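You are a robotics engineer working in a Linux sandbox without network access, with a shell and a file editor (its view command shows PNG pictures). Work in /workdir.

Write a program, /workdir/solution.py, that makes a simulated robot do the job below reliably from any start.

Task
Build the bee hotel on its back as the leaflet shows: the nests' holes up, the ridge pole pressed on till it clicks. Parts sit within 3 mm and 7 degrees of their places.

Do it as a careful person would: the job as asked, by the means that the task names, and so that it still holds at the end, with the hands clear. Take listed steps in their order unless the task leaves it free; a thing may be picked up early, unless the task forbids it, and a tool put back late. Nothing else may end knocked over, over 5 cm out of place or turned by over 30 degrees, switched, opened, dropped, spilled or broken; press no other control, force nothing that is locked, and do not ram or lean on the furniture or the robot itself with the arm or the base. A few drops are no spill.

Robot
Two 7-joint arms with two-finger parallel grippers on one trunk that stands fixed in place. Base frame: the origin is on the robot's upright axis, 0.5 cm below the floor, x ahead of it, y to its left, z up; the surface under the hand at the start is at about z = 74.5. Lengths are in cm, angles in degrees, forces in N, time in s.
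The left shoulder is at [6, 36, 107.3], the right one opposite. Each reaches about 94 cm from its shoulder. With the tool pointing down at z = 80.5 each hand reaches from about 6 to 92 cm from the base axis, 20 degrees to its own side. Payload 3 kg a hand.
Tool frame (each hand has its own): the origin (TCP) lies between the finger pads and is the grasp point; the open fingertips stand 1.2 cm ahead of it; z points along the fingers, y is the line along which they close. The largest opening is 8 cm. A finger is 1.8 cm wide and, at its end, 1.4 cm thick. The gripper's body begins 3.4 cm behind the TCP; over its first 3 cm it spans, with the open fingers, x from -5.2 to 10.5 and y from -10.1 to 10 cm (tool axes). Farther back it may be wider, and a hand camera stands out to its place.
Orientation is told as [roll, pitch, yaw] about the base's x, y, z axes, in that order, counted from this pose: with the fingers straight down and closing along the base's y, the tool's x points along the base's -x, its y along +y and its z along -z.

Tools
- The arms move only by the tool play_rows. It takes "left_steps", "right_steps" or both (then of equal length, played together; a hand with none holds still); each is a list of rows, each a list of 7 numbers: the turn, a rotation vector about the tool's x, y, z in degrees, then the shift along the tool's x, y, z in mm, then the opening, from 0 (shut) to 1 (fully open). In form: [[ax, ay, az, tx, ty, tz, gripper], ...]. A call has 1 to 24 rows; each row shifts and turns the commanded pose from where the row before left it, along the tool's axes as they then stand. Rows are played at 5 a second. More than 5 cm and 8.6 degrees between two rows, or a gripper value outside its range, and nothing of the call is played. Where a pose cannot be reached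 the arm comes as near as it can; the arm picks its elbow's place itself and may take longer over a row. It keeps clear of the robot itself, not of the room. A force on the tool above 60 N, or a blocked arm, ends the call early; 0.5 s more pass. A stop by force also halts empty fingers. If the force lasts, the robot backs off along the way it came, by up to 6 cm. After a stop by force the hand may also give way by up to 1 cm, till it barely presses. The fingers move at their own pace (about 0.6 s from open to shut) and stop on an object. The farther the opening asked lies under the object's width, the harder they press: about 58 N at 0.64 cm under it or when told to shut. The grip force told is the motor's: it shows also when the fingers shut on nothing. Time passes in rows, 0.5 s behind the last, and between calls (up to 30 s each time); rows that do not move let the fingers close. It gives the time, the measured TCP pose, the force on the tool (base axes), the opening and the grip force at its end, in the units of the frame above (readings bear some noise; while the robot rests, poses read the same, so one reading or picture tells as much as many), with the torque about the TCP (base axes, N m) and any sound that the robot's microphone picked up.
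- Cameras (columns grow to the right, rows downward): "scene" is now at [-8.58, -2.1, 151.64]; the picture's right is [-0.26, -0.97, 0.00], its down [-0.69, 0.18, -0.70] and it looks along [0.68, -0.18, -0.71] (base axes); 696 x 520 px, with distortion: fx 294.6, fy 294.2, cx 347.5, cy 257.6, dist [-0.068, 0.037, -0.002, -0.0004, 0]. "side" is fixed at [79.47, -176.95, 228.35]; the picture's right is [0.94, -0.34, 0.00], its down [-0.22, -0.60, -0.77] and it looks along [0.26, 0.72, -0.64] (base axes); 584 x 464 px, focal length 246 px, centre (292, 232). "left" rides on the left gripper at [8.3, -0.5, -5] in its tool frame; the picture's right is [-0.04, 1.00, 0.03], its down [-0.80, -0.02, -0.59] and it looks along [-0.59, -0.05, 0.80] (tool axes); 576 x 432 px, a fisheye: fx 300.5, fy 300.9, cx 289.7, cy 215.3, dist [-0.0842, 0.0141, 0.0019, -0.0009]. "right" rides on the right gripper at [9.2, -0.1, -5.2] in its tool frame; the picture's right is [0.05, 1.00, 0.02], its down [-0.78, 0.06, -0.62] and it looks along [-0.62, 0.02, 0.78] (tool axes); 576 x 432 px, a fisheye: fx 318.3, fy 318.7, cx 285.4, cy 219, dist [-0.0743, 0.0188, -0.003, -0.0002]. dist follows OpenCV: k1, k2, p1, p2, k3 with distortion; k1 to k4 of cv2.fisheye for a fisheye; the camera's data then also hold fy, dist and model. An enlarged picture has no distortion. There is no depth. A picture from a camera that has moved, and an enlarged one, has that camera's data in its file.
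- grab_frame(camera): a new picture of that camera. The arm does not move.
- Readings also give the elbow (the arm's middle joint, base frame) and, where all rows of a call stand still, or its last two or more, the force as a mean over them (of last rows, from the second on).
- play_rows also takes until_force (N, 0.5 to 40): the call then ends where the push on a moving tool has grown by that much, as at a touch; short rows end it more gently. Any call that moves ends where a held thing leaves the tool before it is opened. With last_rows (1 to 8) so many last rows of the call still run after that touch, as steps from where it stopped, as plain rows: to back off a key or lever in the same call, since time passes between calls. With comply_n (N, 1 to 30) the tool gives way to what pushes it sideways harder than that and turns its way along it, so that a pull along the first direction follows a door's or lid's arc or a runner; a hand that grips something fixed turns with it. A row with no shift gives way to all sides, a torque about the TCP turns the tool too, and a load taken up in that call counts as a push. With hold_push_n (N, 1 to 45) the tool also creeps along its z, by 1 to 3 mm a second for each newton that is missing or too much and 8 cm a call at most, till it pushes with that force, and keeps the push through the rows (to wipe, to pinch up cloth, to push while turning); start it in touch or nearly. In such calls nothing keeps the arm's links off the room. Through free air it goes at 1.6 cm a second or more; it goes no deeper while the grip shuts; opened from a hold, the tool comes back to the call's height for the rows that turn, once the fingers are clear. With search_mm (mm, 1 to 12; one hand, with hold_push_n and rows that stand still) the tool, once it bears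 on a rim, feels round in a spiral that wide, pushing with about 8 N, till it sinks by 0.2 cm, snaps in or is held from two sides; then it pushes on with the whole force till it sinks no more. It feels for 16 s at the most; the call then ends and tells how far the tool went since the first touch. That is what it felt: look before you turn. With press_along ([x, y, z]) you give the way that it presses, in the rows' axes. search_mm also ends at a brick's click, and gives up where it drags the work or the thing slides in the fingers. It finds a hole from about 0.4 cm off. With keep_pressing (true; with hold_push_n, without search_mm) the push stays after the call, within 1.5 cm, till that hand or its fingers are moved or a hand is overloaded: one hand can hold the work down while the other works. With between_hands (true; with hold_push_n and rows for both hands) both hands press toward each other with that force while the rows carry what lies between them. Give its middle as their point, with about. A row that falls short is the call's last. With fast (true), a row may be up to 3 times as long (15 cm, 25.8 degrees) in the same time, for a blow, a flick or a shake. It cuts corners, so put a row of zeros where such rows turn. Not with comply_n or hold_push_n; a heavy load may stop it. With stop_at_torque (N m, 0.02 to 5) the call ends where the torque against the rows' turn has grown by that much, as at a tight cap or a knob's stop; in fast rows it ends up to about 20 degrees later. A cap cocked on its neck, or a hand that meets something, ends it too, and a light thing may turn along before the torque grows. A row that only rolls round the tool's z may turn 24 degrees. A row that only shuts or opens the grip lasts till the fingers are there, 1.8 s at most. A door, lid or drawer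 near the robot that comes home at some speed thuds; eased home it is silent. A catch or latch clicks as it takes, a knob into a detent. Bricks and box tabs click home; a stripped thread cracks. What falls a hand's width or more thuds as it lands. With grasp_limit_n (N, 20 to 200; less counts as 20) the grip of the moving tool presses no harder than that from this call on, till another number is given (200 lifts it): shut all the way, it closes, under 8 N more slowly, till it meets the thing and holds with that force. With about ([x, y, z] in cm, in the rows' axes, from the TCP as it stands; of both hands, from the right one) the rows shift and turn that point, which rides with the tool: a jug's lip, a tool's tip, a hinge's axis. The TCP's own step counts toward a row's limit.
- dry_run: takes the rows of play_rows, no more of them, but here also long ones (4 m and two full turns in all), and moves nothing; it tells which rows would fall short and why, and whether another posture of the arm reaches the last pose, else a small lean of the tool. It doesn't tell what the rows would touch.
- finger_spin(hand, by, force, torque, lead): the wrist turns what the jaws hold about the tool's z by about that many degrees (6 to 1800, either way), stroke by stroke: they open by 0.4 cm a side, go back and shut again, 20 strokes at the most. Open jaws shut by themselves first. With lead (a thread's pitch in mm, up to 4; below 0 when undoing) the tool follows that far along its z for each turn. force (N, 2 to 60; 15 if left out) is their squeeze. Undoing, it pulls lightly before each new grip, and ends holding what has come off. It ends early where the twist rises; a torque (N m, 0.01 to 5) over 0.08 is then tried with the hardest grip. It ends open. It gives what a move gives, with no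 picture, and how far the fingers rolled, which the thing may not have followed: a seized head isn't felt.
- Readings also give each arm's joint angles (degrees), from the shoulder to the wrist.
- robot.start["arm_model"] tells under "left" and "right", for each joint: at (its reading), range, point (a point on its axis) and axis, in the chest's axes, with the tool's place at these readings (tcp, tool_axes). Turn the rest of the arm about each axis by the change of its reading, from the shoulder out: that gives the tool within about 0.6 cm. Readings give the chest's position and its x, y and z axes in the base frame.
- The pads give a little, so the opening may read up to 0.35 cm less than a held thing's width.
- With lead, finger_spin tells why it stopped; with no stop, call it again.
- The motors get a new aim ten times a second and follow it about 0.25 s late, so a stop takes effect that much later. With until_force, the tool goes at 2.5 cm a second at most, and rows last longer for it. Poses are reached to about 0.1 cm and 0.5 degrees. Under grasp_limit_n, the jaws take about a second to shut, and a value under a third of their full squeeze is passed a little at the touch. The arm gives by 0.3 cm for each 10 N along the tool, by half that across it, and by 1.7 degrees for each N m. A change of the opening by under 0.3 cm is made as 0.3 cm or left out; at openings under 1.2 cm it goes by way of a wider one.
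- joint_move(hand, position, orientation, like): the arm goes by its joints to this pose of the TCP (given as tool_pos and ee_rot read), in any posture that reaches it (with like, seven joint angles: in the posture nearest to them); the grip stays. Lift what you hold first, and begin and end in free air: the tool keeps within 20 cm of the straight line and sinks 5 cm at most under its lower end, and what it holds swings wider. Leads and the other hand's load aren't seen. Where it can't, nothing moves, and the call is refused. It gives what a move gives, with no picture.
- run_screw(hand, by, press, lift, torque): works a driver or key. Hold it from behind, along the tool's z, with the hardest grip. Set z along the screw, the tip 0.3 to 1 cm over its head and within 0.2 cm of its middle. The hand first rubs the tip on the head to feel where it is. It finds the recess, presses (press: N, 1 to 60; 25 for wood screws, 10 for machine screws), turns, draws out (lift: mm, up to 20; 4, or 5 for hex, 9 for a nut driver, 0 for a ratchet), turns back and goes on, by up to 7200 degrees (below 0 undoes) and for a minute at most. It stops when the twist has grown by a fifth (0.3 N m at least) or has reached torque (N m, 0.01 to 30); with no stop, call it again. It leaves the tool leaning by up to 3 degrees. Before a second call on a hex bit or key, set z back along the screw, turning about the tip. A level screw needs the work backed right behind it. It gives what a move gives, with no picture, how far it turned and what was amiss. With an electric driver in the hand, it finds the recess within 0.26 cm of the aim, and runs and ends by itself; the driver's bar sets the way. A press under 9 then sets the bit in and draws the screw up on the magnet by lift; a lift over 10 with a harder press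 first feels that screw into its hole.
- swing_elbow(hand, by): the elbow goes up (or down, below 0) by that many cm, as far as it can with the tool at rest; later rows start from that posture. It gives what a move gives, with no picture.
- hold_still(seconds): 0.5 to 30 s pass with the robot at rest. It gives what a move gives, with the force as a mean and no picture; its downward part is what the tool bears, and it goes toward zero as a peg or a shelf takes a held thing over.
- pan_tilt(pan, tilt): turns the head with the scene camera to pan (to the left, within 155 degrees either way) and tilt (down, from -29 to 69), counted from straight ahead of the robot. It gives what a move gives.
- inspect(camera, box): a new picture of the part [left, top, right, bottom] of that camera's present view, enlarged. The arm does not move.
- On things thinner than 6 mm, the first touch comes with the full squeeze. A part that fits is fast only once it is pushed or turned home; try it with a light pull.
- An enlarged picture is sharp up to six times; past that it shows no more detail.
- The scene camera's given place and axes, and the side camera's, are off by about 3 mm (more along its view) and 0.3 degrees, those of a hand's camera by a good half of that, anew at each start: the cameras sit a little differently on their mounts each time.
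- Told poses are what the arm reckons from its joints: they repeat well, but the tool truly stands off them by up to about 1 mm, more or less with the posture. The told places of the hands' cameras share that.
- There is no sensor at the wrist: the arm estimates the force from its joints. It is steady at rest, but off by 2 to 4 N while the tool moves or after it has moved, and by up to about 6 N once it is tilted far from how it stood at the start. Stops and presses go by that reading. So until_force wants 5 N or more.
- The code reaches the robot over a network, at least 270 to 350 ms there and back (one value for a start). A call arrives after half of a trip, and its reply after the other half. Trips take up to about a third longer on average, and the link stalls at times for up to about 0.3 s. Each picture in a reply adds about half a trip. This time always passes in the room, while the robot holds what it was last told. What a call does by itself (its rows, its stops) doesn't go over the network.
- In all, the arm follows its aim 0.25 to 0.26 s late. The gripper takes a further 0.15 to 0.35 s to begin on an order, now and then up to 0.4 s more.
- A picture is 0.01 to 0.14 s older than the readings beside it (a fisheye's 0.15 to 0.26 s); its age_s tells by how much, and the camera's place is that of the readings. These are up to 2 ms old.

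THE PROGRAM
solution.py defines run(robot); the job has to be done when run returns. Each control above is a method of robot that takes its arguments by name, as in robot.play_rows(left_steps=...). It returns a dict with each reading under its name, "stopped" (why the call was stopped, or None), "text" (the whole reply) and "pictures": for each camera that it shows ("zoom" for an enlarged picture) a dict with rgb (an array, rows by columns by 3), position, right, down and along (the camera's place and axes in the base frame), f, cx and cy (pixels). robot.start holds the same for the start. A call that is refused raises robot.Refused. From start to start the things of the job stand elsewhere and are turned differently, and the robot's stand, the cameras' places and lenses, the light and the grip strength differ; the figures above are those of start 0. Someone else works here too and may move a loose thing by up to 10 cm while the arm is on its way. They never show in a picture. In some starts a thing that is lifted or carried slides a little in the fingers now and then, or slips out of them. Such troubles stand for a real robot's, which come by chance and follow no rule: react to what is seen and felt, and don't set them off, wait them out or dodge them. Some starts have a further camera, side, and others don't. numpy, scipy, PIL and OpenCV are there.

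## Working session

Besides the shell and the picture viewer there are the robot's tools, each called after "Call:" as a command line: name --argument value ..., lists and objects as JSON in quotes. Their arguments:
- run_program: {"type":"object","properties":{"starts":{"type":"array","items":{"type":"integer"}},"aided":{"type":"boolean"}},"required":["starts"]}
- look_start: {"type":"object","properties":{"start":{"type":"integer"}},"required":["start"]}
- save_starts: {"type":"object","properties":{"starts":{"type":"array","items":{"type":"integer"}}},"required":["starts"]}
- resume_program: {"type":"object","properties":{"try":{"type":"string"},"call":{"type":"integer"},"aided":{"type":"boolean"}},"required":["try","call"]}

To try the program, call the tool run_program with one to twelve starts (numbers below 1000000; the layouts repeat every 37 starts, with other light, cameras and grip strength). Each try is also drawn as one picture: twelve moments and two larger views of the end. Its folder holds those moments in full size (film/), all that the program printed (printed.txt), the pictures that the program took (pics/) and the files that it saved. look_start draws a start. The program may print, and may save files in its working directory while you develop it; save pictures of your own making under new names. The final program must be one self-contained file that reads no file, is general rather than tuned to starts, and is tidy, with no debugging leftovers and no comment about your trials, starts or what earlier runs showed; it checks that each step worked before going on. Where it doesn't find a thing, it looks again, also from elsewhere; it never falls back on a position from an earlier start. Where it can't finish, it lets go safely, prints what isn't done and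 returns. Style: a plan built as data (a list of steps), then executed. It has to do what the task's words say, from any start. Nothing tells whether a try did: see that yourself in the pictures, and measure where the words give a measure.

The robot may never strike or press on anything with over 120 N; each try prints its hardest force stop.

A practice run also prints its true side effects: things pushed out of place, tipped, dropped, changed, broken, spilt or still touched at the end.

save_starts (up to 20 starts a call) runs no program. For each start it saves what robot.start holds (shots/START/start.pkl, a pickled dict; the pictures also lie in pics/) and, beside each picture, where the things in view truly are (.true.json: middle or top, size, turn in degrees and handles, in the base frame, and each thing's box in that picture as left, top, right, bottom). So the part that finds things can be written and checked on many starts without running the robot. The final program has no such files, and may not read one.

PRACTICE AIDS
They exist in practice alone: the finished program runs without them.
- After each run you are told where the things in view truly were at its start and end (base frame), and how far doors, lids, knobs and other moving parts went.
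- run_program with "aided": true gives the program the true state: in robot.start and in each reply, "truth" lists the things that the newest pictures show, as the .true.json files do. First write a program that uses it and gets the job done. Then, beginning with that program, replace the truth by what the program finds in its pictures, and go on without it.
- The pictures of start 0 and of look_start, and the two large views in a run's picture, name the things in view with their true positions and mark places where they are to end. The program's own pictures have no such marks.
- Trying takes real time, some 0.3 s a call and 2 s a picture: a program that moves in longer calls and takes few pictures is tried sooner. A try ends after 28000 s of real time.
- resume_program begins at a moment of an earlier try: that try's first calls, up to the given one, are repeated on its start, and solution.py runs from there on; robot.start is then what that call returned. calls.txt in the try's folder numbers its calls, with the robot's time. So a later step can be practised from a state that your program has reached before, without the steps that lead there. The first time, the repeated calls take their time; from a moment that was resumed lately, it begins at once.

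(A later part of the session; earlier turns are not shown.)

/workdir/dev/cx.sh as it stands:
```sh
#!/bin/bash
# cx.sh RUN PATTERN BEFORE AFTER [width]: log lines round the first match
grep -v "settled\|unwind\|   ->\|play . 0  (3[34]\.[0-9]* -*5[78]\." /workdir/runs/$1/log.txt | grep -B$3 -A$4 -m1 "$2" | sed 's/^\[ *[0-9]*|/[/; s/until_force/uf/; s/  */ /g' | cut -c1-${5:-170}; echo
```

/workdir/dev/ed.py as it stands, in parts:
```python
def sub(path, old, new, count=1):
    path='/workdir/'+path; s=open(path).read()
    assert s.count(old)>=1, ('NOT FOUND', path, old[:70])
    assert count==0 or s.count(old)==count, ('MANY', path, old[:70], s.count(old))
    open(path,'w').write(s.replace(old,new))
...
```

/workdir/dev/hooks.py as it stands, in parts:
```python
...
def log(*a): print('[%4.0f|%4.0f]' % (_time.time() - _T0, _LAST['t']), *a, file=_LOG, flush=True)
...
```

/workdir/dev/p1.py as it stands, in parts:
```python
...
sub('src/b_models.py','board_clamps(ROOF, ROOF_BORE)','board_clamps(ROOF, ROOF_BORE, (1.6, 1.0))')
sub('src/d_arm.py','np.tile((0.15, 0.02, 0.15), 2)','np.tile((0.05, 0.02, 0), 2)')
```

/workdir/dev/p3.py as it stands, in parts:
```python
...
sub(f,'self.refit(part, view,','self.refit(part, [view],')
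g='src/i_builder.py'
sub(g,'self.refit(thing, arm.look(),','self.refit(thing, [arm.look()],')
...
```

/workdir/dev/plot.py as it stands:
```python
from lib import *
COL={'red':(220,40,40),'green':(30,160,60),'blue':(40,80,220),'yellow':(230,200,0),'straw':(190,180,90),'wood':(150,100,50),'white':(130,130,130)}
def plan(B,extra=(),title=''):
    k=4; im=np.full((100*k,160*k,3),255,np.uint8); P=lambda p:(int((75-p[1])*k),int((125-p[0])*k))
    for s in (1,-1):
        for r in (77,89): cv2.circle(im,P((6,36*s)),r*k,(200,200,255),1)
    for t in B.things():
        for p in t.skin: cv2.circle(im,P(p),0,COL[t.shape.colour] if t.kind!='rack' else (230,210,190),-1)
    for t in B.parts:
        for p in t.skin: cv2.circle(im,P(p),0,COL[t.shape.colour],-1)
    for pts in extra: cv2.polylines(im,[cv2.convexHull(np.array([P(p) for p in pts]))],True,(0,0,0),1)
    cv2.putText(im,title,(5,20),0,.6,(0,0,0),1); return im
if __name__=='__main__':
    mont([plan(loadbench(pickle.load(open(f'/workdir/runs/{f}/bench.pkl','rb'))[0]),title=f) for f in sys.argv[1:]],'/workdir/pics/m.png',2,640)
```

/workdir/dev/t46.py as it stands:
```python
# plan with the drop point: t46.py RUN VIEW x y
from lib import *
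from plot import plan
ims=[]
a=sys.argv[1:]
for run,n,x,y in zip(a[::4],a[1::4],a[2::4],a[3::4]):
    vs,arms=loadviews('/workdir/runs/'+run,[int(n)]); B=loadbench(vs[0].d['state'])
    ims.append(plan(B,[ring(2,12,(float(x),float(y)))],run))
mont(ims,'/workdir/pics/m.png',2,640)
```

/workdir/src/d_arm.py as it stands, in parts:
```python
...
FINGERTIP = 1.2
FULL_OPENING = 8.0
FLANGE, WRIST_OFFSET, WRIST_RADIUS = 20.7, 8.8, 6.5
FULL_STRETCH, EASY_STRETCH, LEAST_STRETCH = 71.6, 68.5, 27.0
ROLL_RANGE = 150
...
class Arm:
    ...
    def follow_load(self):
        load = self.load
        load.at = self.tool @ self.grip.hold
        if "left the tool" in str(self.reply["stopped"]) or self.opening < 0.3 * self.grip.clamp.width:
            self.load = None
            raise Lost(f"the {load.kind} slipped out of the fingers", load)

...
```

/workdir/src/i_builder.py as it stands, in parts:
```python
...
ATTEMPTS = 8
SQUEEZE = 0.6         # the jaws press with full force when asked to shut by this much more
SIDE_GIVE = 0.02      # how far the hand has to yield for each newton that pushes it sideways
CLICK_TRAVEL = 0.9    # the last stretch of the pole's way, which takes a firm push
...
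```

```bash
cd /workdir && dev/cx.sh 032_start299 "passed its limit" 16 14 220; dev/cx.sh 032_start297 "no free place" 22 26 200
```

```text
[ 89] gauge right (78.05 -5.72 74.46|yaw 179.7 tilt 0.0) 1.0508 [-0.04 -0.06 0. ] [-0.1 0. 0.3]
[ 89] survey done; missing {}
[ 89] drag ('(78.05 -5.72 74.46|yaw 179.7 tilt 0.0)', '(66.05 -5.72 74.46|yaw 119.7 tilt 0.0)', 'right', ['drilled log', 'drilled log', 'ridge pole'])
[ 89] aside drilled log [ 60.74 -17.56 77.82]
[ 141] refit drilled log v24 [-0.14 0.15 0.05] [-0. -0. -0.3] [0.75 0.99 1. ] 148
[ 146] play l 12 {'uf': 8.0} (60.66 -17.51 80.48|yaw -75.2 tilt 0.2) F [2. 2.9 1.6] open 5.49 
[ 150] play l 0 (60.58 -17.36 80.59|yaw -75.3 tilt 0.3) F [1.8 0.6 1.4] open 4.06 
[ 158] refit drilled log v25 [-0.01 -0.18 -0.03] [-0.4 -0.2 0.1] [0.83 0.97 0.99] 143
[ 163] play l 9 {'uf': 6} (76.19 10.04 80.58|yaw -75.3 tilt 0.4) F [1.2 0. 2.2] open 4.06 TOUCH 
[ 163] let go at (2.13 -15.69 0.12|yaw 179.9 tilt 0.1) F [1.2 0. 2.2]
[ 164] play l 0 (76.19 10.04 80.58|yaw -75.3 tilt 0.4) F [ 1.4 -0.2 2.1] open 5.55 
[ 167] aside drilled log [ 53.23 -17.65 77.82]
[ 180] refit drilled log v26 [-0.05 0.03 0.01] [ 0. -0. -0.3] [0.86 1. 1. ] 148
[ 185] play r 12 {'uf': 8.0} (53.26 -17.58 80.51|yaw 140.2 tilt 0.3) F [-0.9 -0.1 -0.7] open 5.49 
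[ 187] play r 0 (53.21 -17.59 80.51|yaw 140.2 tilt 0.4) F [-0.9 0.3 -1.8] open 4.09 
[ 195] play r 8 (56.01 -24.05 82.53|yaw 145.0 tilt 0.4) F [ 1.1 0.3 -3.2] open 4.09 the force on the tool passed its limit at 60 N (the readings are from after the stop) {'stops so far': '1, the hardest at 60 N'}
[ 195] !! put_aside v26 Setback the right arm was stopped: stopped in row 10 (right hand): the force on the tool passed its limit at 60 N (the readings are from after the stop); the commanded pose is now the measured one
[ 195] !!! RECOVER Setback the right arm was stopped: stopped in row 10 (right hand): the force on the tool passed its limit at 60 N (the readings are from after the stop); the commanded pose is now the measured one
[ 197] play r 0 (56.01 -24.05 82.53|yaw 145.0 tilt 0.5) F [ 0.7 0.2 -3. ] open 3.47 {'stops so far': '1, the hardest at 60 N'}
[ 200] play r 8 (55.97 -24.09 89.49|yaw 145.0 tilt 0.5) F [-0.1 1.9 -1.5] open 3.47 {'stops so far': '1, the hardest at 60 N'}
[ 200] aside drilled log [ 55.96 -24.11 86.82]
[ 204] play r 8 (59.96 -12.02 82.46|yaw 144.9 tilt 0.2) F [-0.8 -0.3 -1. ] open 3.47 {'stops so far': '1, the hardest at 60 N'}
[ 204] !! refit v27 Lost the drilled log is not where it should be
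[ 204] !!! RECOVER Lost the drilled log is not where it should be
[ 208] play r 0 (59.95 -12.02 82.47|yaw 144.9 tilt 0.2) F [-0.8 -0.2 -1. ] open 3.47 {'stops so far': '1, the hardest at 60 N'}
[ 211] play r 8 (59.99 -12.01 89.44|yaw 144.9 tilt 0.2) F [-0.5 0.3 -1.5] open 3.47 {'stops so far': '1, the hardest at 60 N'}
[ 211] give up
[ 216] play r 19 (59.98 -11.95 86.54|yaw 24.1 tilt 0.4) F [-0.3 0.3 -2.7] open 3.47 {'stops so far': '1, the hardest at 60 N'}
[ 222] play r 22 {'uf': 6} (59.98 -12.00 75.99|yaw 24.1 tilt 0.4) F [-2.4 -0.6 -2.1] open 3.47 {'stops so far': '1, the hardest at 60 N'}
[ 222] let go at (18.06 6.34 -4.51|yaw 99.4 tilt 0.4) F [-2.4 -0.6 -2.1]

[ 817] play r 12 {'uf': 8.0} (78.02 -56.40 79.82|yaw 105.2 tilt 0.1) F [-0.9 0.1 -1.9] open 5.28 
[ 820] play r 0 (78.02 -56.40 79.83|yaw 105.2 tilt 0.1) F [-0.6 0.1 -1.7] open 3.88 
[ 822] hop [ 78.1 -56.46 79.68] ('seat', 'right', 'cost 0.5 short 0.35', 'pitch 0', '(-4.80 4.80 1.40|yaw 30.0 tilt 0.0)')
[ 830] refit hotel v99 [-0.07 -0.07 -0.08] [-0. 0. 0.1] [0.68 0.89 0.69] 413
[ 830] refit drilled log v99 [ 0.01 -0.01 -0.02] [0. 0. 0.3] [0.87 1. 0.99] 148
[ 834] play r 8 {'uf': 8.0} (64.51 -6.63 86.07|yaw 51.5 tilt 0.2) F [-0.9 -1.5 -2.3] open 3.86 
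[ 834] refit hotel v100 [-0.01 0.03 -0.06] [-0. 0. -0.] [0.71 0.91 0.56] 343
[ 834] refit drilled log v100 [-0.02 -0.01 -0.01] [ 0. -0.1 0.2] [0.86 1. 0.99] 148
[ 841] play r 7 {'uf': 6} (64.57 -6.62 84.92|yaw 52.0 tilt 0.2) F [ 0.1 -0.1 -1.2] open 3.86 
[ 845] play r 12 {'uf': 12} (64.49 -6.57 81.55|yaw 52.0 tilt 0.2) F [-0.6 -0.6 -1.4] open 3.86 
[ 845] let go at (-4.79 4.77 1.71|yaw 30.1 tilt 0.2) F [-0.6 -0.6 -1.4]
[ 846] play r 0 (64.50 -6.56 81.56|yaw 52.0 tilt 0.2) F [-0.7 -0.6 -1. ] open 4.56 
[ 849] refit hotel v101 [-0. -0.04 -0.06] [-0. 0. 0.] [0.68 0.92 0.71] 368
[ 849] refit drilled log v101 [ 0.07 -0.01 -0.01] [ 0. 0.1 -0. ] [0.74 0.98 0.65] 121
[ 849] proud -0.01
[ 849] STEP [13] gable block
[ 849] hop [76.74 22.25 76.26] ('table', 'left', 'cost 22.3 short 0.00', 'pitch -15', '(62.00 -32.00 74.17|yaw -160.0 tilt 0.0)')
[ 864] refit gable block v102 [ 0.36 -0.02 0.07] [0. 0. 0.1] [0.81 0.75 0.81] 219
[ 868] play l 11 {'uf': 8.0} (71.56 23.84 77.46|yaw -13.6 tilt 20.6) F [-1.9 -0.2 0.4] open 3.9 
[ 870] play l 0 (71.55 23.84 77.46|yaw -13.6 tilt 20.7) F [-2.5 0.2 0.3] open 1.54 
[ 872] refit gable block v103 [ 0.61 -0.05 0.2 ] [ 2.4 12.6 -2.8] [0.82 0.66 0.3 ] 64
[ 872] hop [77.38 21.7 78.23] None
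[ 872] !! build v103 Setback there is no free place for the gable block
[ 872] !!! RECOVER Setback there is no free place for the gable block
[ 874] play l 0 (71.55 23.79 79.94|yaw -13.6 tilt 20.6) F [-1.7 0.9 -0.3] open 1.48 
[ 874] !! recover v103 Lost the gable block slipped out of the fingers
[ 874] !!! RECOVER Lost the gable block slipped out of the fingers
[ 878] play l 0 (71.57 23.77 86.94|yaw -13.5 tilt 20.6) F [-2.2 -0.2 -1.8] open 1.0 
[ 921] survey done; missing {}
[ 921] STEP [13] gable block
[ 921] hop [81.67 20.4 76.34] None
[ 921] drag ('(60.43 -11.91 74.15|yaw -83.7 tilt 0.0)', '(58.43 -11.91 74.15|yaw -83.7 tilt 0.0)', 'right', [])
[ 955] refit shell v114 [-0.16 0.12 -0.03] [-0. 0. -0.] [0.77 0.91 0.15] 178
[ 960] play r 12 {'uf': 8.0} (70.68 -10.58 79.96|yaw 6.6 tilt 0.3) F [-1.4 -0.3 -0.7] open 5.96 
[ 963] play r 8 {'uf': 16} (67.37 -10.59 80.02|yaw 6.6 tilt 0.5) F [ 4.4 0.1 -1.5] open 5.96 
[ 968] refit hotel v115 [ 0.23 -0.04 -0.04] [-0. 0. -0.3] [0.64 0.91 0.72] 329
[ 968] !! build v115 Lost no gable block is to be had
[ 968] !!! RECOVER Lost no gable block is to be had
[ 971] play r 0 (68.68 -10.61 87.96|yaw 6.6 tilt 0.2) F [-0.9 -1.4 -1.2] open 5.96 
[1018] survey done; missing {}
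[1018] STEP [13] gable block
[1018] hop [81.67 20.4 76.34] ('table', 'left', 'cost 22.3 short 0.00', 'pitch 33', '(80.00 -6.00 74.17|yaw 140.0 tilt 0.0)')
[1033] refit gable block v126 [-0.01 0. 0.08] [ 0. -0. 0.2] [0.99 0.95 1. ] 153
[1037] play l 11 {'uf': 8.0} (81.63 20.40 77.37|yaw -133.3 tilt 33.1) F [-1.8 -1.5 1.7] open 6.78 
[1040] play l 0 (81.65 20.38 77.42|yaw -133.4 tilt 32.6) F [-0.8 -2.2 4. ] open 4.14 
[1042] refit gable block v127 [-0.45 -0.54 -0.04] [ 1.2 -0.3 -5.5] [0.93 0.76 0.66] 99
[1042] hop [81.16 19.87 78.8 ] ('table', 'left', 'cost 15.3 short 0.00', 'pitch 33', '(80.00 -6.00 74.17|yaw 160.0 tilt 0.0)')
[1048] refit gable block v128 [ 0.01 -0. -0.01] [-0. -0.1 0.2] [0.97 0.89 0.66] 99
[1053] play l 9 {'uf': 6} (80.72 -6.12 77.44|yaw 166.1 tilt 32.1) F [-4.4 -0.8 4.2] open 4.14 
```

```bash
cd /workdir && dev/cx.sh 032_start356 "shell is not" 14 10 200; grep -n "" runs/032_start299/calls.txt | sed -n '1,3p' | cut -c1-200
```

```text
[ 90] gauge right (71.56 -8.05 74.63|yaw -86.1 tilt 0.0) 0.9474 [-0.09 -0.1 0.1 ] [ 0.1 -0.3 -0.1]
[ 90] survey done; missing {}
[ 90] drag ('(71.56 -8.05 74.63|yaw -86.1 tilt 0.0)', '(57.56 -6.05 74.63|yaw -176.1 tilt 0.0)', 'left', ['drilled log'])
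[ 90] aside drilled log [53.21 -8.77 77.66]
[ 144] refit drilled log v24 [ 0.43 0.1 -0. ] [ 0. 0. -0.6] [0.7 0.98 1. ] 148
[ 148] play r 12 {'uf': 8.0} (53.68 -8.66 80.11|yaw 134.4 tilt 0.1) F [-2. -0.3 -0.3] open 5.11 
[ 150] play r 0 (53.67 -8.66 80.12|yaw 134.4 tilt 0.1) F [-2.1 -0.3 -0.4] open 3.59 
[ 159] refit drilled log v25 [-0.06 0.01 -0.04] [ 0. -0.1 -0.2] [0.81 1. 0.96] 140
[ 164] play r 9 {'uf': 6} (58.10 -26.10 80.13|yaw 124.8 tilt 0.2) F [ 0.4 -0.3 2.2] open 3.59 
[ 164] let go at (17.02 -14.68 -0.03|yaw 106.1 tilt 0.3) F [ 0.4 -0.3 2.2]
[ 165] play r 0 (58.11 -26.08 80.01|yaw 124.8 tilt 0.2) F [ 0.3 -1. 1. ] open 5.11 
[ 178] !! refit v26 Lost the shell is not where it should be
[ 178] !!! RECOVER Lost the shell is not where it should be
[ 183] play l 0 (70.90 -1.08 84.55|yaw 3.6 tilt 0.1) F [-0.6 0.9 -0.1] open 2.59 
[ 226] survey done; missing {}
[ 226] drag ('(63.90 -12.59 74.63|yaw -85.9 tilt 0.0)', '(59.90 -10.59 74.63|yaw -25.9 tilt 0.0)', 'right', [])
[ 261] refit shell v37 [-0.1 -0.05 -0.02] [0. 0. 0.1] [0.72 0.99 0.91] 308
[ 266] play r 12 {'uf': 8.0} (64.29 -19.74 79.49|yaw 4.5 tilt 0.1) F [-0.4 -0.2 0.3] open 2.55 
[ 268] play r 0 (64.29 -19.75 79.50|yaw 4.6 tilt 0.1) F [-1.6 -1.8 2.9] open 1.15 
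[ 271] play r 9 {'uf': 25} (66.34 -13.69 79.36|yaw 64.1 tilt 0.2) F [ 0.1 -0.7 2. ] open 1.15 
[ 271] let go at (0.00 0.00 0.00|yaw 0.0 tilt 0.0) F [ 0.1 -0.7 2. ]
[ 273] play r 0 (66.35 -13.69 79.36|yaw 64.2 tilt 0.2) F [-0.6 -0.3 2.5] open 2.63 

1:1 0.2 s grab_frame
2:2 0.8 s grab_frame
3:3 4.7 s play_rows
```

```bash
cd /workdir && cat > dev/t50.py <<'EOF'
import re,glob,sys
# largest shrink of the opening between a grasp and the let go
import collections
out=[]
for f in sorted(glob.glob('/workdir/runs/0[23][0-9]_*/log.txt')):
    if int(f.split('/')[-2][:3])<25: continue
    last={}; held={}; kind=None
    for l in open(f):
        m=re.search(r'refit ([a-z ]+) v',l)
        if m and m.group(1)!='hotel': kind=m.group(1)
        m=re.search(r'play ([lr]) (\d+) .*open ([\d.]+)',l)
        if 'let go' in l or 'slipped' in l or 'missed' in l:
            for s,(w,k,lo) in held.items(): out.append((round(w-lo,2),k,w,f.split('/')[-2],l[:60].strip()))
            held={}; skip=True
            continue
        if m:
            s,n,o=m.group(1),int(m.group(2)),float(m.group(3))
            if s in held: held[s][2]=min(held[s][2],o)
            elif n==0 and s in last and o<last[s]-0.5: held[s]=[o,kind,o]
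            last[s]=o
out.sort(reverse=True)
print(len(out))
for o in out[:40]: print(o)
EOF
python dev/t50.py
```

```text
Traceback (most recent call last):
  File "/workdir/dev/t50.py", line 21, in <module>
    out.sort(reverse=True)
    ~~~~~~~~^^^^^^^^^^^^^^
TypeError: '<' not supported between instances of 'NoneType' and 'str'
```

```bash
cd /workdir && sed -n '1,400p' src/b_models.py
```

```text
# ---------------------------------------------------------------------------- the kit's parts
# Sizes are for a kit of scale 1; the scale of the kit at hand is measured.  A part's origin is
# the middle of its underside.  The shell's is under the middle of its box, with y to the ridge.

FLOOR, RIM, PEG_TOP = 1.4, 5.8, 4.0
OUTER, INNER, GROOVE = 8.1, 6.9, 7.31
PITCH, SLOT = 4.8, 0.66
DIVIDER = (14.5, 0.6, 4.4)
NEST = (3.96, 3.96, 6.4)
NEST_TIPS = (0, 0, NEST[2] - 1.8)
GABLE = (14.4, 4.1, 4.4)
ROOF = (11.0, 1.4, 7.5)
POLE = (2.2, 2.2, 8.3)
GABLE_PEG, GABLE_BORE = (2.6, 9.42), -0.81
ROOF_MIDDLE, ROOF_BORE, ROOF_SLOPE = (5.845, 10.46), 3.2, 32.0
RIDGE_PEG, POLE_BORE = 13.74, 0.42
PLATE_TIP, EAVE = 15.11, 10.9
RACK_FLOOR, RACK_TOP = 0.8, 2.4
LEAFLET = (14.5, 42.0, 27.0)


# A way to stand or lie on the table: the outline that then shows from above, its height, and where to grip.
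Rest = namedtuple("Rest", "pose outline height period clamps")
# A place to grip a part: the point between the fingertips, the heading of the jaws' line, the width, and
# by how much more the jaws open.  One that costs ROUGH or more serves only to fetch the part to a better
# place; where the jaws stand askew (a rotation vector), the part swings round by that much as they shut.
# One that costs SHOVE is a place a gap behind the part, from which the fingers can push it.
PICK_GAP, NARROW_GAP, SHOVE_GAP = 1.4, 0.7, 1.5
ROUGH, SHOVE = 4.0, 20.0
Clamp = namedtuple("Clamp", "tips yaw width cost askew slack", defaults=[0.0, np.zeros(3), PICK_GAP])


def askew(clamps, axis, angles):
    return [clamp._replace(cost=max(clamp.cost, ROUGH) + angle / 30, askew=axis * angle * way,
                           slack=PICK_GAP + max(angle / 18, angle / 7 - 4))
            for clamp in clamps for angle in angles for way in (-1, 1)]


def lying_clamps(skin):
    length, width, _ = np.ptp(skin, axis=0)

    def tips(share, bite=1.1):
        heights = skin[np.abs(skin[:, 0] - share * length) < 0.5, 2]
        return share * length, 0, max(0.15, (heights.min() + heights.max()) / 2 - bite)

    angles = [angle for angle in (15, 30, 45, 57) if width + angle / 10 < 8]
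    clamps = [Clamp(tips(x), 90, width) for x in (0, -0.25, 0.25)]
    clamps += [Clamp(tips(x, 0.5), 90, width, 2.0, slack=NARROW_GAP) for x in (0, -0.25, 0.25)]
    clamps += [Clamp(tips(x), 90, width, 1.5) for x in (-0.38, 0.38) if length > 10]
    clamps += [Clamp(tips(0), 0, length, ROUGH + 1)] * bool(length < 7)
    clamps += askew([Clamp(tips(x), 90, width) for x in (0, -0.33, 0.33)], Z, angles[:-1])
    clamps += askew([Clamp(tips(x), 90, width, 2 * ROUGH) for x in np.linspace(-0.4, 0.4, 5)], Z, angles[1:])
    return clamps + [Clamp((end * (length / 2 + 3.2), y, 0.4), yaw, 0.0, SHOVE + abs(y) + abs(yaw) / 30)
                     for end in (-1, 1) for y, yaw in ((0, 0), (-0.4, 0), (0.4, 0), (0, -30), (0, 30))]


def border(polygon):
    """Points round a counter-clockwise polygon, each with the normal that points inward."""
    return np.array([(point, unit(b - a)[::-1] * (-1, 1))
                     for a, b in zip(polygon, np.roll(polygon, -1, axis=0)) for point in along(a, b, 0.25)])


class Shape:
    """A union of convex solids, with the edges a camera can see of it and points on its skin."""

    def __init__(self, size, colour, period, clamps=()):
        self.size, self.colour, self.period, self.clamps = np.array(size), colour, period, list(clamps)
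        self.solids, self.corners = [], np.zeros((0, 3))
        self.edges = np.zeros((0, 4, 3))    # point, direction, and each side's normal times its width
        self.outline = np.zeros((0, 2, 2))  # the top face's border: point, and normal into the face
        self.skin = np.zeros((0, 3))
        self.mouths = np.zeros((0, 3))      # of the holes that tell one end from the other
        self.lying, self.twists = [], (0,)

    @property
    def upright(self):
        return Rest(np.eye(4), self.outline, self.size[2], self.period, self.clamps)

    @property
    def rests(self):
        return [self.upright, *self.lying]

    def add_solid(self, corners, shown=lambda points, directions: True, spacing=0.5):
        planes = ConvexHull(corners).equations
        planes = planes[np.unique(planes.round(3) + 0.0, axis=0, return_index=True)[1]]
        on = np.abs(corners @ planes[:, :3].T + planes[:, 3]) < 2e-3
        edges = []
        for i, j in itertools.combinations(range(len(planes)), 2):
            ends = corners[on[:, i] & on[:, j]]
            if len(ends) == 2:
                way = unit(ends[1] - ends[0])
                sides = [planes[k, :3] * np.linalg.norm(np.cross(corners[on[:, k]] - ends[0], way), axis=1).max()
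                         for k in (i, j)]
                edges += [(point, way, *sides) for point in along(*ends, 0.35)]
        edges = np.array(edges)
        edges = edges[shown(edges[:, 0], edges[:, 1]) & (self.depth(edges[:, 0]) > 0.01)]
        apart = (self.edges[:, 0] @ planes[:, :3].T + planes[:, 3]).max(axis=1) > 0.01
        self.edges = np.vstack([self.edges[apart], edges])
        grid = box(*(np.linspace(a, b, int((b - a) / spacing) + 2) for a, b in zip(corners.min(0), corners.max(0))))
        depths = grid @ planes[:, :3].T + planes[:, 3]
        skin = (grid - depths.max(1)[:, None] * planes[depths.argmax(1), :3])[np.abs(depths.max(1)) < spacing / 2]
        skin = skin[(skin @ planes[:, :3].T + planes[:, 3]).max(axis=1) < 0.02]
        self.skin = np.vstack([self.skin, skin, corners])
        self.solids.append(planes)
        self.corners = np.vstack([self.corners, corners])

    def add_border(self, polygon, hole=False, drawn=True, sunk=0.0):
        """A border of the top face, counter-clockwise; drawn if it is not an edge of a solid already."""
        self.outline = np.vstack([self.outline, border(polygon) * [[1], [-1 if hole else 1]]])
        for point, (x, y) in border(polygon) if drawn else ():
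            self.add_mark((*point, self.size[2] - sunk), (y, -x, 0), Z * min(1.0, np.ptp(polygon, axis=0).max()))

    def add_lying(self, tipped, twists=(0,), rounded=False):
        """A way to lie: turned by tipped, with the length along x, and by any of the twists about the part's own axis."""
        corners = apply(tipped, self.corners)
        low, high = corners.min(axis=0), corners.max(axis=0)
        laid = shifted(tipped, -np.r_[(low + high)[:2] / 2, low[2]])
        flat = apply(laid, self.corners)[:, :2].round(2)
        outline, height = border(flat[ConvexHull(flat).vertices]), (high - low)[2] / (2 if rounded else 1)
        self.twists, clamps = twists, lying_clamps(apply(laid, self.skin))
        self.lying += [Rest(laid @ turn(Z * (twist + more)), outline, height, 180, clamps)
                       for more in range(0, 360, self.period) for twist in twists]

    def add_hole(self, centre, radius, sunk=0.0):
        self.add_border(ring(radius / np.cos(np.pi / 8), 8, centre), hole=True, sunk=sunk)
        self.mouths = np.vstack([self.mouths, (*centre, self.size[2])])

    def add_mark(self, point, direction, facing):
        """An edge that shows when the surface that bears it faces the camera; facing is as long as the feature is wide."""
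        self.edges = np.vstack([self.edges, [(point, direction, facing, np.zeros(3))]])

    def joined(self, other, seat, drawn):
        """This shape with another one fixed to it, whose edges are drawn too or only hide."""
        whole = copy.copy(self)
        whole.solids = self.solids + [planes @ inverse(seat) for planes in other.solids]
        whole.corners = np.vstack([self.corners, apply(seat, other.corners)])
        if drawn:
            whole.edges = np.vstack([self.edges, other.edges @ seat[:3, :3].T + np.outer((1, 0, 0, 0), seat[:3, 3])])
        return whole

    def depth(self, points):
        """Roughly how far the points lie outside the shape."""
        depths = [(points @ planes[:, :3].T + planes[:, 3]).max(axis=1) for planes in self.solids]
        return np.min(depths, axis=0) if depths else np.ones(len(points))


def upright_only(points, directions):
    return np.abs(directions[:, 2]) > 0.99


def make_shell():
    shape = Shape((2 * OUTER, 2 * OUTER, RIM), "wood", 90)
    eave = PLATE_TIP - EAVE * np.tan(np.radians(ROOF_SLOPE))
    plate = [(0, PLATE_TIP), (EAVE, eave), (-EAVE, eave), (EAVE - 0.75, eave - 1.3), (0.75 - EAVE, eave - 1.3)]
    shape.add_solid(stack((plate, 0), (plate, FLOOR)), lambda p, d: p[:, 2] > 0.1)
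    shape.add_solid(box((-OUTER, OUTER), (-OUTER, OUTER), (0, FLOOR)), lambda p, d: p[:, 2] > 0.1)
    for quarter in range(4):
        side = turn(Z * 90 * quarter)
        shape.add_solid(apply(side, box((-OUTER, OUTER), (GROOVE, OUTER), (FLOOR, RIM))))
        for span in between_slots(GROOVE):
            shape.add_solid(apply(side, box(span, (INNER, GROOVE), (FLOOR, RIM))),
                            lambda p, d: np.abs(p[:, :2]).max(axis=1) < INNER + 0.01)
        shape.clamps += [Clamp(apply(side, ((INNER + OUTER) / 2, y, RIM - 2)), 90 * quarter, OUTER - INNER, bool(y))
                         for y in (0, -PITCH, PITCH)]
        behind = apply(side, (OUTER + SHOVE_GAP + 0.9, 1.5 * side[0, 0], RIM - 1.1))
        shape.clamps.append(Clamp(behind, 90 * quarter + 90, 6.0, SHOVE, slack=0.0))
    bores = [apply(roof_seat(side), [(x, 0, 0)])[0, :2] for side in (-1, 1) for x in (-ROOF_BORE, ROOF_BORE)]
    for peg in [(0, RIDGE_PEG), GABLE_PEG, (-GABLE_PEG[0], GABLE_PEG[1]), *bores]:
        shape.add_solid(stack((ring(0.31, 8, peg), FLOOR), (ring(0.31, 8, peg), PEG_TOP - 0.15)), upright_only)
    shape.add_border(rectangle(OUTER, OUTER), drawn=False)
    shape.add_border(rectangle(INNER, INNER), hole=True, drawn=False)
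    return shape


def between_slots(end):
    near, far = (PITCH - SLOT) / 2, (PITCH + SLOT) / 2
    return (-end, -far), (-near, near), (far, end)


def board_clamps(size, aside, bites):
    return [Clamp((x, 0, size[2] - bite), 90, size[1], 2 * bool(x) + bites[0] - bite) for x in (0, -aside, aside) for bite in bites]


def make_divider(colour, slots_up):
    shape = Shape(DIVIDER, colour, 180, board_clamps(DIVIDER, PITCH, (1.5, 1.0)))
    end, half, height = DIVIDER[0] / 2, DIVIDER[1] / 2, DIVIDER[2]
    pieces = [((-end, end), [(0.1, 0.1, 0), (0, 0, 0.35), (0, 0, height / 2)])]
    pieces += [(span, [(0, 0, height / 2), (0, 0, height - 0.4), (0.15, 0.1, height)]) for span in between_slots(end)]
    for (a, b), layers in pieces:
        shape.add_solid(stack(*((rectangle((b - a) / 2 - less_x, half - less_y, ((a + b) / 2, 0)), z if slots_up else height - z)
                                for less_x, less_y, z in layers)))
    shape.add_border(rectangle(end - 0.1, half), drawn=False)
    shape.mouths = box((-PITCH / 2, PITCH / 2), [0], [height - 0.6 if slots_up else 0.6])
    shape.add_lying(turn(X * 90))
    return shape


def brim_clamps(yaws, width, aside):
    """Where room or reach is short, a nest is fetched by its brim, even a little off its middle."""
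    return [Clamp(apply(turn(Z * yaw), (0, y, NEST[2] - 1.4)), yaw, width, ROUGH + 1 + 4 * abs(y), slack=NARROW_GAP + 0.1)
            for yaw in yaws for y in (0, -aside, aside) if not y or yaw % 15 == 0]


def make_block():
    shape = Shape(NEST, "red", 180, [Clamp(NEST_TIPS, yaw, 4.0) for yaw in (0, 90)])
    shape.clamps += askew(shape.clamps, Z, [10, 20]) + brim_clamps((0, 90), 4.0, 1.2)
    body, face = rectangle(2.01, 2.01), rectangle(1.91, 1.91)
    shape.add_solid(stack((face, 0), (body, 0.11), (body, NEST[2] - 0.11), (face, NEST[2])))
    shape.add_border(rectangle(1.97, 1.97), drawn=False)
    for x in (-0.9, 0.9):
        shape.add_border(rectangle(0.245, 1.3, (x, 0)), hole=True)
    shape.mouths = box((-0.9, 0.9), (-0.3, 0.3), [NEST[2]])
    shape.add_lying(turn(Y * 90), (0, 90))
    return shape


def round_clamps():
    return [Clamp(NEST_TIPS, yaw, 3.9) for yaw in range(15, 180, 30)] + brim_clamps(range(5, 180, 10), 3.9, 0.7)


def make_canes():
    shape = Shape(NEST, "straw", 60, round_clamps())
    body = ring(NEST[0] / 2, 12)
    shape.add_solid(stack((body, 0), (body, NEST[2])), upright_only)
    for centre in [(0, 0), *ring(0.795, 6), *ring(1.56, 12)]:
        shape.add_hole(centre, 0.22)
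    strings = [NEST[2] * share + side for share in (0.25, 0.75) for side in (-0.155, 0.155)]
    for x, y in body:
        way = unit((-y, x, 0))
        shape.add_mark((x, y, 0), way, unit((x, y, -0.4)))
        shape.add_mark((x, y, NEST[2]), way, unit((x, y, -6)))
        for z, aside in itertools.product(strings, (-0.1, 0.1)):
            shape.add_mark((x, y, z) + aside * way, way, 0.2 * unit((x, y, 0)))
    shape.add_lying(turn(Y * 90) @ turn(Z * 15), (0, 30), rounded=True)
    return shape


def make_log():
    shape = Shape(NEST, "wood", 60, round_clamps())
    body, face = ring(1.96, 24), ring(1.81, 24)
    shape.add_solid(stack((face, 0), (body, 0.13), (body, NEST[2] - 0.13), (face, NEST[2])),
                    lambda p, d: p[:, 2] < NEST[2] - 0.5)
    shape.add_border(face)
    for x, y in body:
        shape.add_mark((x, y, NEST[2] - 0.13), unit((-y, x, 0)), unit((x, y, -6)))
    shape.add_hole((0, 0), 0.34)
    for centre in ring(1.1, 6):
        shape.add_hole(centre, 0.26)
    shape.add_lying(turn(Y * 90), (0, 15, -15, 30), rounded=True)
    return shape


def make_gable():
    """Only the gable's middle has parallel faces; its slopes tend to squeeze it out of the jaws."""
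    shape = Shape(GABLE, "yellow", 360, [Clamp((0, 0, GABLE[2] - 1.25), 90, GABLE[1])])
    deep = [Clamp((0, 0, GABLE[2] - 2.0), 90, GABLE[1], ROUGH)]
    slopes = [Clamp((side * x, y, GABLE[2] - 2.2), 90 - side * 15, width, ROUGH + 3)
              for side in (-1, 1) for x, y, width in ((3.0, -0.75, 3.2), (5.7, -1.45, 1.7))]
    shape.clamps += slopes + askew(deep + slopes, X, (14, 25)) + askew(deep, Z, (12, 24)) + askew(slopes, Z, (15, 30, 45))
    end, half = GABLE[0] / 2, GABLE[1] / 2
    face = np.array([(-end, -half), (end, -half), (end, 0.38 - half), (0.78, half), (-0.78, half), (-end, 0.38 - half)])
    shape.add_solid(stack((face, 0), (face, GABLE[2])))
    shape.add_border(face, drawn=False)
    for x, y, radius in ((-GABLE_PEG[0], GABLE_BORE, 0.32), (GABLE_PEG[0], GABLE_BORE, 0.42), (0, -0.81, 0.35),
                         (0, 0.8, 0.35), (-1.3, 0, 0.25), (1.3, 0, 0.25), (-4.21, -1.21, 0.25), (4.21, -1.21, 0.25)):
        shape.add_hole((x, y), radius)
    for roll in (0, -150, 150):
        shape.add_lying(turn(X * 90) @ turn(Z * roll))
    return shape


def make_roof():
    shape = Shape(ROOF, "blue", 180, board_clamps(ROOF, ROOF_BORE, (1.6, 1.0)))
    face = rectangle(ROOF[0] / 2, ROOF[1] / 2)
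    shape.add_solid(stack((face, 0), (face, ROOF[2])))
    shape.add_border(face, drawn=False)
    for x in (-ROOF_BORE, ROOF_BORE):
        shape.add_hole((x, 0), 0.35, sunk=0.12)
    shape.add_lying(turn(X * 90))
    return shape


def make_pole():
    shape = Shape(POLE, "red", 15, [Clamp((0, 0, POLE[2] - 1.7), yaw, POLE[0]) for yaw in range(0, 180, 30)])
    body = ring(POLE[0] / 2 + 0.01, 20)
    shape.add_solid(stack((body, 0), (body, POLE[2] - 0.24), (ring(POLE[0] / 2 - 0.24, 20), POLE[2])),
                    lambda p, d: np.abs(p[:, 2] - POLE[2] + 0.24) > 0.01)
    shape.add_border(body, drawn=False)
    for x, y in ring(POLE_BORE, 12):
        shape.add_mark((x, y, 0), unit((-y, x, 0)), -Z)
    shape.mouths = stack((ring(0.12, 6), 0))
    shape.add_lying(turn(Y * 90), rounded=True)
    return shape


def make_cheeks(size):
    """The piece of a rack that holds a board of this size, in the board's frame."""
    shape = Shape((0.82 * size[0], size[1] + 4.4, RACK_TOP), "wood", 180)
    for side in (-1, 1):
        across = side * (size[1] / 2 + np.array([0.1, 2.2]))
        shape.add_solid(box(shape.size[0] * np.array([-0.5, 0.5]), across, (-RACK_FLOOR, RACK_TOP - RACK_FLOOR)))
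    return shape


def make_leaflet():
    """The leaflet stands like a tent, with its origin at the foot of its face."""
    shape = Shape(LEAFLET, "white", 360)
    depth, width, height = LEAFLET
    corners = [(x, y, z) for x, z in ((0, 0), (depth, height), (1.5 * depth, 0)) for y in (-width / 2, width / 2)]
    shape.add_solid(np.array(corners), lambda p, d: p[:, 0] < depth + 0.01, spacing=1.2)
    return shape


def roof_seat(side):
    return flat_pose(side * ROOF_MIDDLE[0], ROOF_MIDDLE[1], FLOOR, -side * ROOF_SLOPE)


def make_shapes():
    return {"shell": make_shell(), "white divider": make_divider("white", True),
            "green divider": make_divider("green", False), "nest block": make_block(),
            "cane bundle": make_canes(), "drilled log": make_log(), "gable block": make_gable(),
            "roof board": make_roof(), "ridge pole": make_pole(), "leaflet": make_leaflet()}


class Thing:
    """A shape somewhere in the room."""

    def __init__(self, kind, shape, at, scale):
        self.kind, self.shape, self.at, self.scale = kind, shape, at, scale
        self.seat = None    # where it sits in the shell's frame, once it is built in
        self.rack = None    # the piece of a rack that it was found in
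        self.known_way_up = at[2, 2] > 0.7

    def copy(self, at):
        return Thing(self.kind, self.shape, at, self.scale)

    def flipped(self, angle=180):
        """The same thing end for end, which leaves its silhouette as it is."""
        middle = pose(Z * self.size[2] / 2)
        return self.copy(self.at @ middle @ turn(Y * angle) @ inverse(middle))

    def place(self, points):
        return apply(self.at, np.asarray(points) * self.scale)

    @property
    def size(self):
        return self.shape.size * self.scale

    @property
    def middle(self):
        return self.place(Z * self.shape.size[2] / 2)

    @property
    def skin(self):
        return self.place(self.shape.skin)

    @property
    def resting(self):
        """Which of its ways to rest the thing is nearest to."""
        return int(np.argmax([rest.pose[2, :3] @ self.at[2, :3] for rest in self.shape.rests]))

    @property
    def rest(self):
        return self.shape.rests[self.resting]

    @property
    def stands(self):
        return self.resting == 0

    def depth(self, points):
        return self.shape.depth(apply(inverse(self.at), points) / self.scale)

    def hides(self, eye, points):
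        """Which of the points this thing hides from the eye."""
        back = inverse(self.at)
        eye = apply(back, eye) / self.scale
        rays = apply(back, points) / self.scale - eye
        low, high = self.shape.corners.min(axis=0), self.shape.corners.max(axis=0)
        near = np.flatnonzero(pierced(np.c_[np.vstack([np.eye(3), -np.eye(3)]), np.r_[-high, low]], eye, rays))
        hidden = np.zeros(len(points), bool)
        if len(near):
            hidden[near] = np.any([pierced(planes, eye, rays[near]) for planes in self.shape.solids], axis=0)
        return hidden


def pierced(planes, eye, rays):
    """Which of the stretches from the eye to eye + ray pass through a convex solid."""
    rates = rays @ planes[:, :3].T + 1e-12
    crossings = -(planes[:, :3] @ eye + planes[:, 3] + 0.01) / rates
    enter = np.where(rates < 0, crossings, 0).max(axis=1, initial=0)
    leave = np.where(rates > 0, crossings, 1).min(axis=1, initial=1)
    return enter < leave
```

```bash
cd /workdir && sed -i 's/out.sort(reverse=True)/out.sort(key=lambda o:-o[0])/' dev/t50.py && python dev/t50.py | cut -c1-170 | head -32
```

```text
898
(2.07, None, 2.55, '025_start247', '[ 459| 296]   let go at (-0.06 2.24 1.31|yaw 179.9 tilt 0.1)')
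(1.56, 'shell', 2.04, '026_start256', '[ 457| 242]   let go at (-0.07 2.25 1.32|yaw -0.0 tilt 0.1)')
(1.56, 'shell', 2.0, '032_start356', '[1544| 381]   let go at (0.10 2.24 1.38|yaw 179.8 tilt 0.3)')
(1.53, None, 5.3, '026_start257', '[ 377| 162]   let go at (-14.55 35.27 -0.01|yaw 77.1 tilt 0.')
(1.52, None, 5.11, '032_start356', '[1210| 164]   let go at (17.02 -14.68 -0.03|yaw 106.1 tilt 0')
(1.5, None, 5.28, '032_start298', '[1179| 166]   let go at (9.24 21.56 -0.02|yaw -152.9 tilt 0.')
(1.49, None, 5.3, '027_start260', '[ 612| 156]   let go at (15.98 -1.59 -0.04|yaw 132.2 tilt 0.')
(1.49, None, 5.3, '027_start261', '[ 554| 163]   let go at (11.29 21.65 0.01|yaw -153.2 tilt 0.')
(1.49, None, 5.09, '030_start319', '[ 631| 162]   let go at (15.01 -14.66 -0.03|yaw 125.9 tilt 0')
(1.48, None, 5.3, '026_start255', '[ 404| 159]   let go at (21.91 -9.26 -0.03|yaw 105.9 tilt 0.')
(1.48, None, 5.1, '026_start258', '[ 455| 159]   let go at (14.63 1.31 -0.05|yaw 76.8 tilt 0.2)')
(1.48, None, 5.51, '027_start269', '[ 576| 160]   let go at (-18.30 -8.79 0.03|yaw -172.2 tilt 0')
(1.48, None, 5.3, '032_start297', '[1179| 160]   let go at (16.06 -1.59 0.02|yaw 132.7 tilt 0.3')
(1.46, None, 5.51, '032_start306', '[1134| 162]   let go at (-18.12 -8.96 0.05|yaw -172.2 tilt 0')
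(1.46, None, 5.02, '032_start309', '[1127| 155]   let go at (18.35 -2.45 -0.05|yaw 153.2 tilt 0.')
(1.45, 'shell', 1.95, '027_start270', '[ 761| 374]   let go at (0.07 2.38 1.37|yaw -0.1 tilt 0.2) F')
(1.45, None, 2.56, '030_start321', '[ 490| 154]   let go at (0.00 0.00 0.00|yaw 0.0 tilt 0.0) F')
(1.45, None, 5.0, '032_start304', '[1195| 156]   let go at (17.09 2.47 -0.09|yaw 121.2 tilt 0.2')
(1.44, None, 2.6, '025_start249', '[ 349| 163]   let go at (0.00 0.00 0.00|yaw 0.0 tilt 0.0) F')
(1.42, None, 2.58, '030_start323', '[ 519| 164]   let go at (0.00 0.00 0.00|yaw 0.0 tilt 0.0) F')
(1.41, None, 2.6, '027_start266', '[ 572| 158]   let go at (0.00 0.00 0.00|yaw 0.0 tilt 0.0) F')
(1.41, None, 5.19, '027_start273', '[ 578| 162]   let go at (15.06 18.46 -0.03|yaw -161.4 tilt 0')
(1.31, 'green divider', 5.31, '032_start362', '[1531| 496]   let go at (0.03 0.01 2.51|yaw 179.9 tilt 0.3)')
(0.96, 'drilled log', 5.49, '030_start296', '[1063| 802] !! build v105 Lost the gable block slipped out o')
(0.62, 'drilled log', 4.09, '032_start299', '[1256| 222]   let go at (18.06 6.34 -4.51|yaw 99.4 tilt 0.4)')
(0.23, 'gable block', 4.59, '027_start269', '[1306| 845]   let go at (-4.49 -21.17 -0.29|yaw 8.6 tilt 0.3')
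(0.12, 'ridge pole', 2.02, '025_start245', '[2563|1942]   let go at (-5.59 18.19 0.32|yaw -12.6 tilt 0.2')
(0.11, 'ridge pole', 2.04, '025_start249', '[1793|1363]   let go at (-4.83 16.68 0.19|yaw -16.8 tilt 0.2')
(0.1, 'ridge pole', 2.06, '025_start249', '[2023|1491]   let go at (-4.88 15.01 0.42|yaw 101.7 tilt 14.')
(0.1, 'drilled log', 3.92, '029_start259', '[ 574| 756]   let go at (4.84 -4.86 1.86|yaw -0.0 tilt 0.3)')
(0.07, 'drilled log', 3.91, '027_start265', '[1073| 670]   let go at (-4.92 -4.79 1.71|yaw 120.1 tilt 0.3')
```

```bash
cd /workdir/dev && python - <<'EOF'
from ed import *
sub('src/d_arm.py','''        if "left the tool" in str(self.reply["stopped"]) or self.opening < 0.3 * self.grip.clamp.width:
''','''        if "left the tool" in str(self.reply["stopped"]) or self.opening < self.asked + 0.3 * min(SQUEEZE, self.grip.clamp.width):
''')
sub('src/i_builder.py','''SQUEEZE = 0.6         # the jaws press with full force when asked to shut by this much more
''','')
sub('src/d_arm.py','''FULL_OPENING = 8.0
''','''FULL_OPENING = 8.0
SQUEEZE = 0.6    # the jaws press with full force when asked to shut by this much more
''')
EOF
cd /workdir; awk 'length>125' src/*.py | wc -l; awk '{ if (length>m) m=length } END {print m}' src/*.py; cat dev/mkresume.py; cat dev/t34.py; dev/cx.sh 032_start362 "no drilled log" 6 3
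```

```text
22
132
# mkresume.py RUN VIEW STEP NSTEPS: builds solution.py that goes on from the bench as known at that view; prints the call number
import sys,pickle,base64,glob,subprocess,re
run,n,k,cnt=sys.argv[1],int(sys.argv[2]),int(sys.argv[3]),int(sys.argv[4]); fix={}
for i in range(n,-1,-1):
    d=pickle.load(open(f'/workdir/runs/{run}/v{i:03d}.pkl','rb')); fix.setdefault(d['side'],d['lens_fix'])
    if i==n: st=d['state']
    if len(fix)==2: break
open('/workdir/dev/x_resume.py','w').write(f'''
import base64 as _b
def _prepare(self):
    st,fix=_pk.loads(_b.b64decode({base64.b64encode(pickle.dumps((st,fix)))!r})); B=self.bench
    mk=lambda t: Thing(t[0],B.shapes[t[0]],t[1],t[2]) if t else None
    B.table=st['table']; B.shell=mk(st['shell']); B.leaflet=mk(st['leaflet']); B.parts=[]; B.footprints=st['footprints']
    B.racks=[Thing('rack',B.cheeks['roof board' if t[3]<10 else 'white divider'],t[1],t[2]) for t in st['racks']]
    for t in st['parts']:
        p=mk(t); p.seat=t[4]; p.rack=B.racks[t[5]] if t[5] is not None else None; B.parts.append(p)
    for a in self.arms: a.lens_fix=fix[a.side]; a.gauged=True; a.asked=a.opening
Builder.prepare=_prepare
PLAN=PLAN[{k}:{k+cnt}]
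''')
subprocess.run(['/workdir/dev/build.sh','dev/hooks.py','dev/x_resume.py',*sys.argv[5:]])
looks=[l for l in open(f'/workdir/runs/{run}/calls.txt') if 'grab_frame' in l or 'inspect' in l]
print('call',looks[n].strip())
# why has a loose part no grips?  t34.py RUN VIEW KIND
from lib import *
from plot import plan
vs,arms=loadviews('/workdir/runs/'+sys.argv[1],[int(sys.argv[2])]); B=loadbench(vs[0].d['state']); arms=list(arms.values())
p=B.loose(sys.argv[3])[0]; p.known_way_up=True; P=Planner(B,arms,p); rows=[]
for c,hold,cl in holds(p.shape,p.resting,p.scale):
    for a in arms:
        T=p.at@inverse(hold)
        if a.stretch(T)<FULL_STRETCH+1 and abs(a.roll(T))<150:
            f,b=clearance(a,T,min(8,cl.width*p.scale+PICK_GAP),P.cloud); r=P.room(swung(p,Grip(0,a,hold,cl)))
            rows.append((-min(FULL_STRETCH-a.stretch(T),f*3-.1,b-.3,r-.4),'%s c%.0f tips%s ask%s pitch %.0f stretch %.1f f %.2f b %.2f room %.2f'%(a.side[0],cl.cost,np.array(cl.tips),cl.askew[2],np.degrees(np.arcsin(T[2,0])),a.stretch(T),f,b,r)))
for r in sorted(rows)[:14]: print(r[1])
step=[s for s in PLAN if s.kind==p.kind][0]; h=P.next_hop(step); print(h and (h.to,h.cost,desc(h.goal)))
mont([plan(B,[p.copy(h.goal).skin] if h and h.to!='seat' else [])],'/workdir/pics/m.png',1,700)
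[ 853] play l 11 {'uf': 8.0} (75.04 22.18 78.83|yaw -65.7 tilt 0.3) F [-2.8 -0.7 2.4] open 2.55 
[ 855] play l 0 (75.04 22.18 78.84|yaw -65.5 tilt 0.3) F [-2.5 -1. 2.4] open 1.19 
[ 858] play l 8 {'uf': 25} (69.06 22.28 78.86|yaw -65.3 tilt 0.2) F [ 1.1 -2. 4.9] open 1.2 
[ 858] let go at (0.00 0.00 0.00|yaw 0.0 tilt 0.0) F [ 1.1 -2. 4.9]
[ 860] play l 0 (69.06 22.28 78.86|yaw -65.9 tilt 0.2) F [ 0.2 -2.7 2.8] open 2.7 
[ 863] refit hotel v101 [-0.12 0.03 0.03] [ 0. -0. -0.5] [0.58 0.98 0.99] 445
[ 863] !! build v101 Lost no drilled log is to be had
[ 863] !!! RECOVER Lost no drilled log is to be had
[ 865] play l 0 (69.00 22.24 86.87|yaw -65.9 tilt 0.2) F [ 0.2 -0.8 1.3] open 2.7 
[ 915] survey done; missing {}
```

```bash
cd /workdir && grep -n "SQUEEZE" src/*.py && ls runs/032_start362/v*.pkl | tail -1 && cd dev && python t34.py 032_start362 112 "drilled log"; python t46.py 032_start362 112 85 0 2>&1 | tail -3
```

```text
src/d_arm.py:6:SQUEEZE = 0.6    # the jaws press with full force when asked to shut by this much more
src/d_arm.py:145:        if "left the tool" in str(self.reply["stopped"]) or self.opening < self.asked + 0.3 * min(SQUEEZE, self.grip.clamp.width):
src/i_builder.py:55:        arm.asked = max(0.0, arm.opening - SQUEEZE)
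runs/032_start362/v171.pkl
None
```

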